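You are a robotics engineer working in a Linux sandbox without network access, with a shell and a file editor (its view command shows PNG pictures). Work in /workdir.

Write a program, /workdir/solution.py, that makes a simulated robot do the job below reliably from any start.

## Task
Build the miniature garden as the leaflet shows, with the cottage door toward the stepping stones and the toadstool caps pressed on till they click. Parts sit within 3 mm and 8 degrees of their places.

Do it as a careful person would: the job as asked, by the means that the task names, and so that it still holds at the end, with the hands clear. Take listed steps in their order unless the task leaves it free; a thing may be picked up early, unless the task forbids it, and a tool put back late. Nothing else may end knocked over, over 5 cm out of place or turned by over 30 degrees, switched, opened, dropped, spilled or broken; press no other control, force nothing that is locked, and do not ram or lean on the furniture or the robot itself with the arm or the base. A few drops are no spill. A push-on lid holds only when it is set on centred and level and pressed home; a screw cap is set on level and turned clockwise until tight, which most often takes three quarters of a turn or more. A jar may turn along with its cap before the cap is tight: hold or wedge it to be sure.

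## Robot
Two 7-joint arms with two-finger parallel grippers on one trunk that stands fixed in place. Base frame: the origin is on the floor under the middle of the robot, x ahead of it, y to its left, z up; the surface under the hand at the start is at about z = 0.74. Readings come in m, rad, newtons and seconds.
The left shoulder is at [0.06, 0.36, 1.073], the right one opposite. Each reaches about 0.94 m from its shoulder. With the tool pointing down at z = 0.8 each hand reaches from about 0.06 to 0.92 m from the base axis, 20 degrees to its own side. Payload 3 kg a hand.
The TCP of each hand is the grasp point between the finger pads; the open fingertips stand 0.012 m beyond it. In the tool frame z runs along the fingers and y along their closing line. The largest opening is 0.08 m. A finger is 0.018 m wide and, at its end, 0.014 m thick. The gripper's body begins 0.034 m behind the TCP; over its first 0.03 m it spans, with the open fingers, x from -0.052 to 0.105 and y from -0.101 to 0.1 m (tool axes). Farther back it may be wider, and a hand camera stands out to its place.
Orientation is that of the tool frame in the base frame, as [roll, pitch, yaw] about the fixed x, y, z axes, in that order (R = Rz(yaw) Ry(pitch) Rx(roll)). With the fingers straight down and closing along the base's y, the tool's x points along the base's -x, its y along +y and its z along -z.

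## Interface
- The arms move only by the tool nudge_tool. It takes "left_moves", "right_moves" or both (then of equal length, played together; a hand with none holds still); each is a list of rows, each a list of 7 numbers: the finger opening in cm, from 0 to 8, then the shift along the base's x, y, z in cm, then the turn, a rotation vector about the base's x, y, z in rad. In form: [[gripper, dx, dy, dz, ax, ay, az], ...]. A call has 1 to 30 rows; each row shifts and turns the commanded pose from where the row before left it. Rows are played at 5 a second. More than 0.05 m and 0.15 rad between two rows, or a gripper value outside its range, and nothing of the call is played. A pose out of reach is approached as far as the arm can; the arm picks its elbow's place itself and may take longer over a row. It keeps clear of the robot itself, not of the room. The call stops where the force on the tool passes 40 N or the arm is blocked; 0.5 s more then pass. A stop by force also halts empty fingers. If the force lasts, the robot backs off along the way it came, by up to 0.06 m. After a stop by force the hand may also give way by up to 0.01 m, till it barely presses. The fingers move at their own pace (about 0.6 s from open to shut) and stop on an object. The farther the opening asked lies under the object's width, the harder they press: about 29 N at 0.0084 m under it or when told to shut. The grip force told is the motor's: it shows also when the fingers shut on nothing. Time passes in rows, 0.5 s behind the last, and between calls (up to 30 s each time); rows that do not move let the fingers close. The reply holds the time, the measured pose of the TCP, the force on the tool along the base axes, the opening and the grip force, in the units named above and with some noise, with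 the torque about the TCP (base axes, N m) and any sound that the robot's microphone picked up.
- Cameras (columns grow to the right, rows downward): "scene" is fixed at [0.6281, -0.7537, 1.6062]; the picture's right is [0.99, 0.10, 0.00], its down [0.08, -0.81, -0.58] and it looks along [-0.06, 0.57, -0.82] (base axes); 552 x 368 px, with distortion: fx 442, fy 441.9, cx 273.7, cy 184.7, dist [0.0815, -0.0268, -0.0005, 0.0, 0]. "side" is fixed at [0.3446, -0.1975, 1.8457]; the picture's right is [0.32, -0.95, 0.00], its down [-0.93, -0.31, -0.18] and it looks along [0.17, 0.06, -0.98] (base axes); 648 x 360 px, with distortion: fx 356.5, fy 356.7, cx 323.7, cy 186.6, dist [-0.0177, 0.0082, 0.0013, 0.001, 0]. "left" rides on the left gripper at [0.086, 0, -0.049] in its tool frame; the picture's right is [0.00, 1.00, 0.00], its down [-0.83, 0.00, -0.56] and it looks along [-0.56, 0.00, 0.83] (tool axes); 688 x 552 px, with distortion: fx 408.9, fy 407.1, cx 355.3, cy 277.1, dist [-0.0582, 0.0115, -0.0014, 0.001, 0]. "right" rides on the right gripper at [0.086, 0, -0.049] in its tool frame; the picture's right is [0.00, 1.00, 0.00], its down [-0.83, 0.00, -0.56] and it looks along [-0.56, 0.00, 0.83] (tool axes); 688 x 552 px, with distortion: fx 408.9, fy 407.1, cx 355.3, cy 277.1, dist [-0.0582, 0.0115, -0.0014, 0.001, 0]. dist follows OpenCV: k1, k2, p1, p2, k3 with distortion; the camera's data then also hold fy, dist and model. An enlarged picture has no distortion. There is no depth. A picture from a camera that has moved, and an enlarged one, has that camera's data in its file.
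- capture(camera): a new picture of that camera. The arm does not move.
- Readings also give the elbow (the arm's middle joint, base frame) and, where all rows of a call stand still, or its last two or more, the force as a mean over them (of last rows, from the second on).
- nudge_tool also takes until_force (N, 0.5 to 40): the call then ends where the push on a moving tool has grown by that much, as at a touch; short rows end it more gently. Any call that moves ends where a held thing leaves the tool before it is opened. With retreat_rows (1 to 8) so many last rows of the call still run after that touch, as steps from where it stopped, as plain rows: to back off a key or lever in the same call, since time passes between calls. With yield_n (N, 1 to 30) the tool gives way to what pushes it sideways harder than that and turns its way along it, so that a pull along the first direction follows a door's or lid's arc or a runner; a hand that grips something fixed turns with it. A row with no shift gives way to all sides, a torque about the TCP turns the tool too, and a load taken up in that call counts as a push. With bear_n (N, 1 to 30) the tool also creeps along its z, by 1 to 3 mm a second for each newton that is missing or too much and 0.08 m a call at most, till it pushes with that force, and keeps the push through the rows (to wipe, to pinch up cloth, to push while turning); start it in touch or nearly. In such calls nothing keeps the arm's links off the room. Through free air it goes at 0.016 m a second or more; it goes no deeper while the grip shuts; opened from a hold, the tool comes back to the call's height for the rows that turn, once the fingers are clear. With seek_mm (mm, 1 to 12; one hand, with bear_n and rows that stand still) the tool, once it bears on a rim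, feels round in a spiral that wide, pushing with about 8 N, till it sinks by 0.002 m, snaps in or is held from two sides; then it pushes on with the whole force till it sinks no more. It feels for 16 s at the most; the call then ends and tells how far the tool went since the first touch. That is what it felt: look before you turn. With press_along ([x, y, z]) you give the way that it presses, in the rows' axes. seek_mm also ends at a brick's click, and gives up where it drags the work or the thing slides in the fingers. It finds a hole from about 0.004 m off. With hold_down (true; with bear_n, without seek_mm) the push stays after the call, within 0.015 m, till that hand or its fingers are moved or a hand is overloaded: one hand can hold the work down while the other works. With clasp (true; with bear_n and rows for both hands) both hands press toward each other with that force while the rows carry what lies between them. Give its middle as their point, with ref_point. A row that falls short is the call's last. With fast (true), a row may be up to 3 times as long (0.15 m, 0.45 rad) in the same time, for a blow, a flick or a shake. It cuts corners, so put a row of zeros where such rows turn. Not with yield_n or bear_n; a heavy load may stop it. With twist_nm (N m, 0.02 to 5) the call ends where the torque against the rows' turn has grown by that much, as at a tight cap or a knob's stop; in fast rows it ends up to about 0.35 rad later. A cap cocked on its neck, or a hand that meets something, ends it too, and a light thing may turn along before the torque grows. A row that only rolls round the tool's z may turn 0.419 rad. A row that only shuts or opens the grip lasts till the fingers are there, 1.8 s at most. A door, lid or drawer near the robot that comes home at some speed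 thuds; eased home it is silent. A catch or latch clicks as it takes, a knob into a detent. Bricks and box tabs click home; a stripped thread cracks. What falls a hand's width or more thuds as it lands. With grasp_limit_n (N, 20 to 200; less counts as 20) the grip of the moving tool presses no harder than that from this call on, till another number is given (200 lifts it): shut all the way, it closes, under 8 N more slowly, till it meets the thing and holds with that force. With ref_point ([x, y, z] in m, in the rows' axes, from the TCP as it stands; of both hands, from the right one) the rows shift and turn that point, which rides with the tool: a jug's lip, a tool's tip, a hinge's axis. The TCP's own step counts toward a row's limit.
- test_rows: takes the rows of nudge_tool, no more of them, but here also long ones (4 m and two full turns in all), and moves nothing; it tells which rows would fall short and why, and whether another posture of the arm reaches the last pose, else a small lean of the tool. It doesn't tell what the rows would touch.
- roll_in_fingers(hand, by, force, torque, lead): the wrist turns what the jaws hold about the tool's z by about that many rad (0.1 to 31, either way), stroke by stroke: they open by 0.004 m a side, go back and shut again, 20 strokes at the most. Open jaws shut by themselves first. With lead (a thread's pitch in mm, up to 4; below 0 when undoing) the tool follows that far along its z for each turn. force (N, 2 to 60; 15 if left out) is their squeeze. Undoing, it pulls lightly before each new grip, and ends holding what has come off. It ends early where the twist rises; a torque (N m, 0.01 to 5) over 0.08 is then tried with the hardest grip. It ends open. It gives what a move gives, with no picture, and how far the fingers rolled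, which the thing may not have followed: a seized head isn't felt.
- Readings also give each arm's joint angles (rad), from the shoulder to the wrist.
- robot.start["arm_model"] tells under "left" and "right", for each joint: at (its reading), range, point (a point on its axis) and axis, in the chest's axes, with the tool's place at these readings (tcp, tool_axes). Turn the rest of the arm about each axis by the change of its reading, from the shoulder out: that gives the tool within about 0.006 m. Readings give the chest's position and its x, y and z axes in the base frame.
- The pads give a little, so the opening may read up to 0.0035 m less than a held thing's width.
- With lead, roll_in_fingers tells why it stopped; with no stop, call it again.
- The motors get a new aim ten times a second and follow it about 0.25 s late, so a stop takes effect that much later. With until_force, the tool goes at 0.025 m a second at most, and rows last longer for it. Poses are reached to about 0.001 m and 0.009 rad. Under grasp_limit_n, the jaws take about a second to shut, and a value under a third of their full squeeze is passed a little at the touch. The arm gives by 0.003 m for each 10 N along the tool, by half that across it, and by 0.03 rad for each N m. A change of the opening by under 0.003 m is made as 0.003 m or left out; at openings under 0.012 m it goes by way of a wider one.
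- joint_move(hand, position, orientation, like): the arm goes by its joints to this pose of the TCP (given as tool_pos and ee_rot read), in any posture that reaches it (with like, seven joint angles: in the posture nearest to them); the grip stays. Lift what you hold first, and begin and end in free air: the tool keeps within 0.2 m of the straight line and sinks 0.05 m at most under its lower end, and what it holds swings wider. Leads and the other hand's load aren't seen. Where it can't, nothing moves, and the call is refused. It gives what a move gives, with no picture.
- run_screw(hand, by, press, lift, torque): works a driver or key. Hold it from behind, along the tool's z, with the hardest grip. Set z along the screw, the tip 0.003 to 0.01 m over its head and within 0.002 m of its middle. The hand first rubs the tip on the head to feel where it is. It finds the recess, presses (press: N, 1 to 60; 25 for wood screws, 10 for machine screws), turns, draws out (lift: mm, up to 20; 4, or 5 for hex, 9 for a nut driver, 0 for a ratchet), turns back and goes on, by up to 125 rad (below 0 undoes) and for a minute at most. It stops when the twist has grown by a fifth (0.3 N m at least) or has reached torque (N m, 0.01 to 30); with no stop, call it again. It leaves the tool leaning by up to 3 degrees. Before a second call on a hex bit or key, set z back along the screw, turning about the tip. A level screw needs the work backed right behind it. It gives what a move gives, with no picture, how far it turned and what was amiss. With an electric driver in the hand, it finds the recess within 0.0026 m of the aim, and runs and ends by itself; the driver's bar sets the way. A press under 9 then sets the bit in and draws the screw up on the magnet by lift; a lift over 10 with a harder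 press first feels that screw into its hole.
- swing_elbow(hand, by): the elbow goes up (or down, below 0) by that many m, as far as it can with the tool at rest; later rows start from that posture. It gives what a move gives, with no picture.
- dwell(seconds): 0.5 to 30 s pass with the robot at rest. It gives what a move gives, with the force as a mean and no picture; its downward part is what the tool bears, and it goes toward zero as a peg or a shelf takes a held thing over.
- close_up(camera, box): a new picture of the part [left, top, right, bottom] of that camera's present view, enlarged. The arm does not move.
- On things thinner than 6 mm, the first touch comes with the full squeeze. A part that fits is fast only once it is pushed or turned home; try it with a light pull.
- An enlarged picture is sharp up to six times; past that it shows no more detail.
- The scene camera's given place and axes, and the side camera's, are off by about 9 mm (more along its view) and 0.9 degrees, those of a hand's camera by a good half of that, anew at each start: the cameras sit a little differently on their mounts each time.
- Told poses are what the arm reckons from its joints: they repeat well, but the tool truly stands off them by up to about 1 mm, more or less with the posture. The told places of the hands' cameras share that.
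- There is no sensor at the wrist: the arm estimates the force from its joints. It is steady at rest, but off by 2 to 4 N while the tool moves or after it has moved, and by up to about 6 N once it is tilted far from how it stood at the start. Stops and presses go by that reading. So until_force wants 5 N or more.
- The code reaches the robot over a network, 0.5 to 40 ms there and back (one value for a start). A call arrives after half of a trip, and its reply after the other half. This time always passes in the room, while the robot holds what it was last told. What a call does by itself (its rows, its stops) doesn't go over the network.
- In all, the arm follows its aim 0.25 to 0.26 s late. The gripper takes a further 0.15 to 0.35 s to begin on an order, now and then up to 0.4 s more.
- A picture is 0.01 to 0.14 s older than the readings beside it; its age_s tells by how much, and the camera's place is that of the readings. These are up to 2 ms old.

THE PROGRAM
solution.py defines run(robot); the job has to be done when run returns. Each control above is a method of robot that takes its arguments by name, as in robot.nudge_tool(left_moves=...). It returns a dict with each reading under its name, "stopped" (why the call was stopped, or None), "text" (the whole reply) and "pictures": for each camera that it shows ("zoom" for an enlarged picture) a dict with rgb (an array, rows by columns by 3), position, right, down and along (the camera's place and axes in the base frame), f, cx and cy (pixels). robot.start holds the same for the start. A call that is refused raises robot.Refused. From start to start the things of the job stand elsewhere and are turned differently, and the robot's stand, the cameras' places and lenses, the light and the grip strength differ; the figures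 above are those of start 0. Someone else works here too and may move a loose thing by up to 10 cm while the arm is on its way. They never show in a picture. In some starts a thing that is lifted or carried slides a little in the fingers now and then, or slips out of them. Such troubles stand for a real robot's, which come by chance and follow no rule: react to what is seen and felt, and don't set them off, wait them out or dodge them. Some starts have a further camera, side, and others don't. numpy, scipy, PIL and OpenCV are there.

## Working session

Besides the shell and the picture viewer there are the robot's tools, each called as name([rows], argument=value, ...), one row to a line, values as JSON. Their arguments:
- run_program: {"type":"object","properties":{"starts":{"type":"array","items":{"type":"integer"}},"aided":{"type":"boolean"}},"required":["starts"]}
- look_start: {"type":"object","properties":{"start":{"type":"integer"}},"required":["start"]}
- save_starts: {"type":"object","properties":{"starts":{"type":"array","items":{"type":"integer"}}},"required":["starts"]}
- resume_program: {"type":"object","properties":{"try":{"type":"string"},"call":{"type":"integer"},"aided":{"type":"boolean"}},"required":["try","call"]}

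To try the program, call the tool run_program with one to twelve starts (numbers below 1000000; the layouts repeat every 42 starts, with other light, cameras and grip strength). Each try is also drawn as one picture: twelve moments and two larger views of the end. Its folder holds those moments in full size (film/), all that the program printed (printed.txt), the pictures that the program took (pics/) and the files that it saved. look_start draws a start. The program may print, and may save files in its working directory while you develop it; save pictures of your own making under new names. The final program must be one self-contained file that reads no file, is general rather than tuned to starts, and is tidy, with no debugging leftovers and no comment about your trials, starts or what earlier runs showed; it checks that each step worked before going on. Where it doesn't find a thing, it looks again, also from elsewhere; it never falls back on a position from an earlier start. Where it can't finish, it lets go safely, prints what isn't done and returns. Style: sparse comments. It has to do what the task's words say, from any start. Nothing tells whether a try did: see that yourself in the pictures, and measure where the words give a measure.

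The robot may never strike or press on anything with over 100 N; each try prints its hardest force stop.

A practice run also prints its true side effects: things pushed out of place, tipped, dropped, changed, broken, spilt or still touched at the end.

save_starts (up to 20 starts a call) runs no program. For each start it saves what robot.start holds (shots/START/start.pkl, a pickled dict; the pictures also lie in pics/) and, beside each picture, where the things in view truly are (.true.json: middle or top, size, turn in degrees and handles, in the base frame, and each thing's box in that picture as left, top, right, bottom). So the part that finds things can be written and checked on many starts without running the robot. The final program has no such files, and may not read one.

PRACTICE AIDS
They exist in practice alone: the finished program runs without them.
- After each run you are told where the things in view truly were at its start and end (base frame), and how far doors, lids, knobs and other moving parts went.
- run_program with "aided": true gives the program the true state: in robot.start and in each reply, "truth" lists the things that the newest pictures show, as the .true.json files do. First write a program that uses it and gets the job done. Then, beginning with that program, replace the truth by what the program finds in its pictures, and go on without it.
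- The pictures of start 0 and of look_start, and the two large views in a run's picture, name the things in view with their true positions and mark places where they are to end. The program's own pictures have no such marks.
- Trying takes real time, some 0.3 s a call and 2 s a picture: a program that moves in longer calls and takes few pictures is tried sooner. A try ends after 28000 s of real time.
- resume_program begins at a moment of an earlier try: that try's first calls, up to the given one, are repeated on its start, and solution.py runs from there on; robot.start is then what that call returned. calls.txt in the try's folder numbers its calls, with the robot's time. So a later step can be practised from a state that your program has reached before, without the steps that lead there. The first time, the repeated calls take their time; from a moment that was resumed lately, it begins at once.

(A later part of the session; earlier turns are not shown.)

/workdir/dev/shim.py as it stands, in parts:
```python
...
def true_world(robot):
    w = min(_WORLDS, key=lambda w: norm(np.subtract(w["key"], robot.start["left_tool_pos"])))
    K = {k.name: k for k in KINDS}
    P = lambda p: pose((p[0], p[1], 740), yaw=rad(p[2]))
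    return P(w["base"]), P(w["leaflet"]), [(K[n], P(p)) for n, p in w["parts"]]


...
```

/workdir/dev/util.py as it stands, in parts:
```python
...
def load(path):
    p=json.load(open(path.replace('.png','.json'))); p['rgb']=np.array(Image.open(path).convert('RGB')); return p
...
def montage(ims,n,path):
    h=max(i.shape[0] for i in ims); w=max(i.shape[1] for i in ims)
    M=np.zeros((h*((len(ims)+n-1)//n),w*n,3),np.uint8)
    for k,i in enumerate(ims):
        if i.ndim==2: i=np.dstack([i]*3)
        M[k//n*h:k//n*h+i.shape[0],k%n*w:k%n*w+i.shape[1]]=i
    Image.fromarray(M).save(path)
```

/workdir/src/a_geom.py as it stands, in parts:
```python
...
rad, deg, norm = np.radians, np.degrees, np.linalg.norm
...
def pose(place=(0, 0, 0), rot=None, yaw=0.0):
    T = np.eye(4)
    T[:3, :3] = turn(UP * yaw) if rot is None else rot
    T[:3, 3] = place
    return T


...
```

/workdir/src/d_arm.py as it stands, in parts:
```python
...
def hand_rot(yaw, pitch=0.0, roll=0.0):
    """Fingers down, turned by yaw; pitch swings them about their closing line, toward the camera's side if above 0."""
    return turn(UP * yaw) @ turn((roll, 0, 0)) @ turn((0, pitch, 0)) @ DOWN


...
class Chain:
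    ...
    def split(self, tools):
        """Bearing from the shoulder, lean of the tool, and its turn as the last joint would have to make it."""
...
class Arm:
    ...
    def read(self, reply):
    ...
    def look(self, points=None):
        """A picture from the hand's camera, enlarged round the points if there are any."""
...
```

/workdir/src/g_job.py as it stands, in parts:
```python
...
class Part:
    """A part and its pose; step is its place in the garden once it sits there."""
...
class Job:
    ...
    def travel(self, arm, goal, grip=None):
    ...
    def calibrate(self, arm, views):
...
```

View /tmp/m.png

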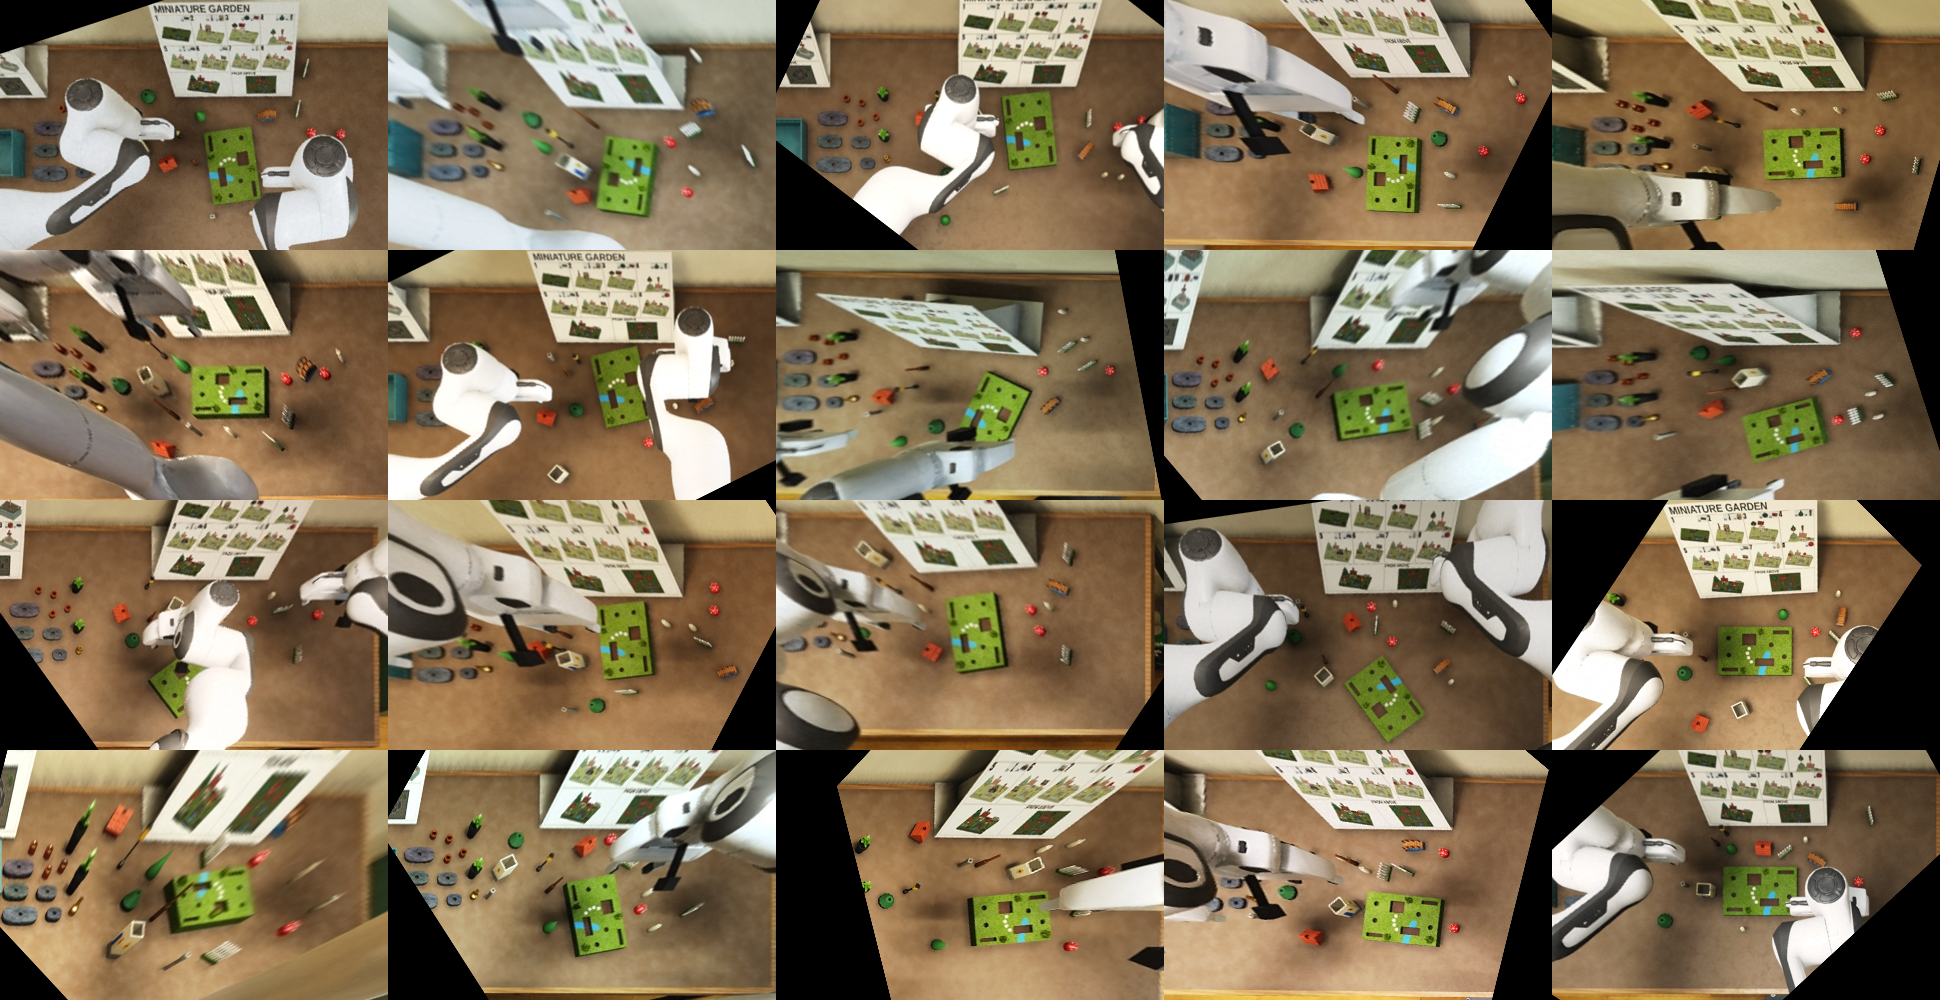

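```bash
cd /workdir; cat > dev/rec.py <<'E'
import pickle,glob,os,numpy as np,cv2
from PIL import Image
from util import montage,truth,start
class Lazy(dict):
    def __getitem__(s,k):
        if k=='rgb': return np.array(Image.open(dict.__getitem__(s,'path')).convert('RGB'))
        return dict.__getitem__(s,k)
def load_run(d):
    d=d if d.startswith('/') else '/workdir/runs/'+d
    st,L=pickle.load(open(d+'/log.pkl','rb'))
    files=[f for f in sorted(glob.glob(d+'/pics/*.png'),key=lambda f:int(os.path.basename(f).split('_')[0])) if not os.path.basename(f).startswith('000')]
    k=0
    for n,a,r in L:
        for c in list(r['pictures']):
            assert files[k].endswith(c+'.png'),(files[k],c)
            r['pictures'][c]=Lazy(r['pictures'][c],path=files[k]); k+=1
    return st,L
def pic(L,n): return list(L[n-1][2]['pictures'].values())[0]
im=lambda p:np.array(Image.open(p if p.startswith('/') else '/workdir/runs/'+p).convert('RGB'))
def src(g,names='a b c d e f g'):
    for n in names.split():
        for f in sorted(glob.glob(f'/workdir/src/{n}_*.py')): exec(compile(open(f).read(),f,'exec'),g)
    g.setdefault('note',lambda *a,**k:None); np.set_printoptions(precision=2,suppress=True,linewidth=200)
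E
cd dev; python3 - <<'E' && echo ok
from rec import *
st,L=load_run('009_start5')
montage([im('009_start3/dbg_183_base.jpg'),im('009_start3/dbg_190_refit.jpg'),im('009_start4/dbg_251_base.jpg'),pic(L,75)['rgb'][::-1,::-1]],2,'/tmp/m.png')
E
```

```text
ok
```

View /tmp/m.png

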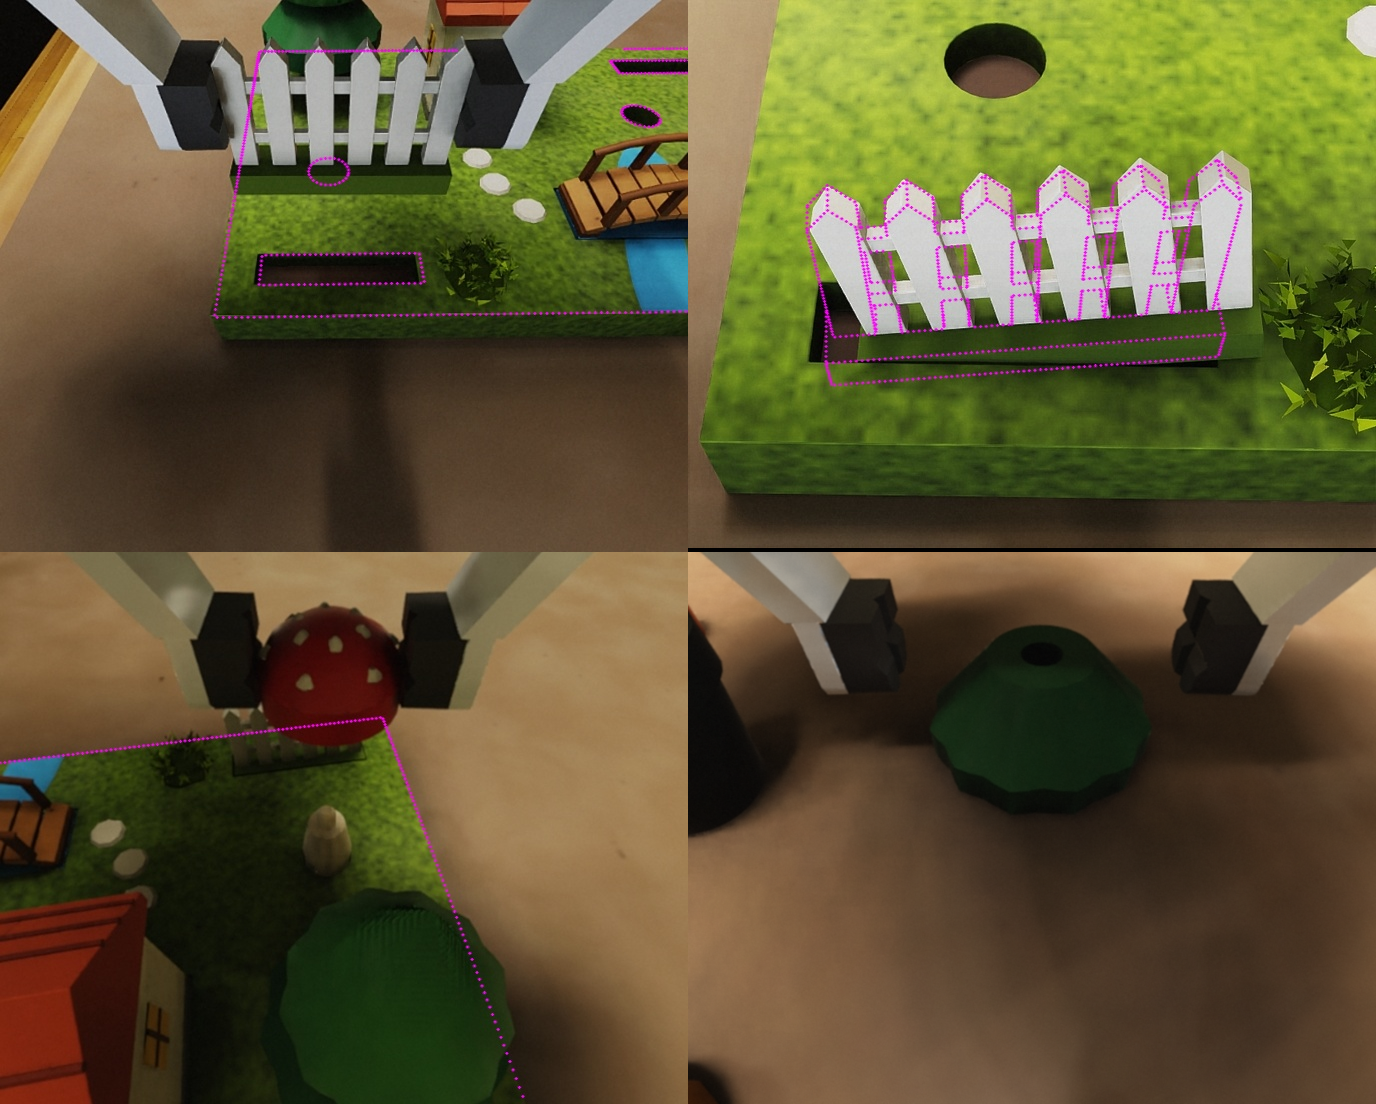

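```bash
cd /workdir/dev; python3 - <<'E' && echo ok
from rec import *
st,L=load_run('009_start5')
P=[i+1 for i,l in enumerate(L) if l[0]=='capture'][:16]; print(P)
montage([pic(L,P[k])['rgb'][::-1,::-1] for k in (8,0,9,1,10,2)],2,'/tmp/m.png')
E
```

```text
[3, 5, 7, 9, 11, 13, 15, 17, 20, 22, 24, 26, 28, 30, 32, 34]
ok
```

View /tmp/m.png

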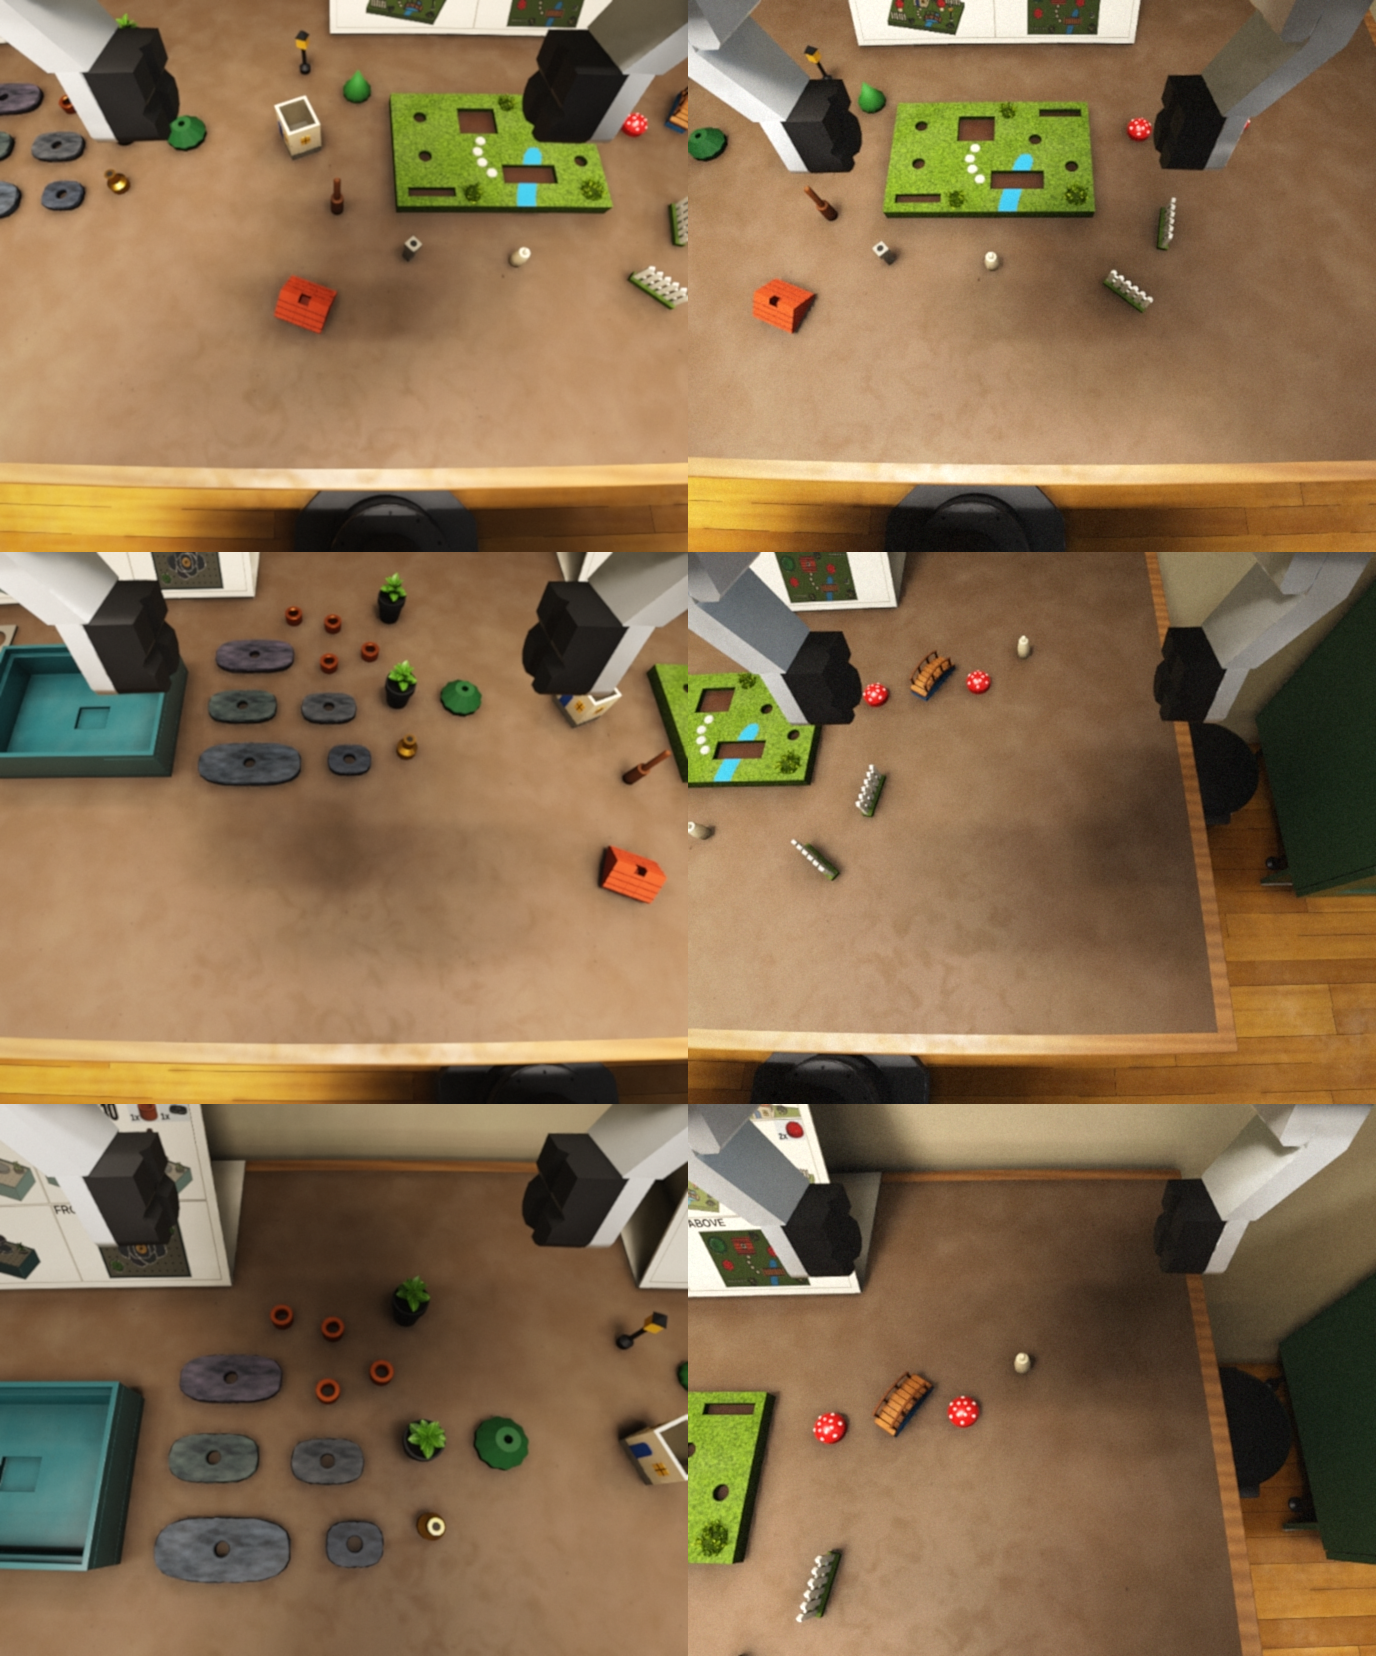

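```bash
cd /workdir; cat > dev/x_survey.py <<'E'

def _build(self):
    self.base, self.leaflet, parts = true_world(self.robot)
    self.parts = [Part(kind, T) for kind, T in parts]
    for arm in self.arms:
        views = []
        for x, y, z in ((520, 450, 1120), (720, 430, 1080), (680, 100, 1100), (520, 130, 1120)):
            self.travel(arm, pose((x, y * arm.sign, z), hand_rot(0, rad(15))))
            views.append(arm.look())
        self.calibrate(arm, views[2:])
Job.build = _build
E
python3 dev/build.py dev/x_survey.py
```

```text
1089 lines
```

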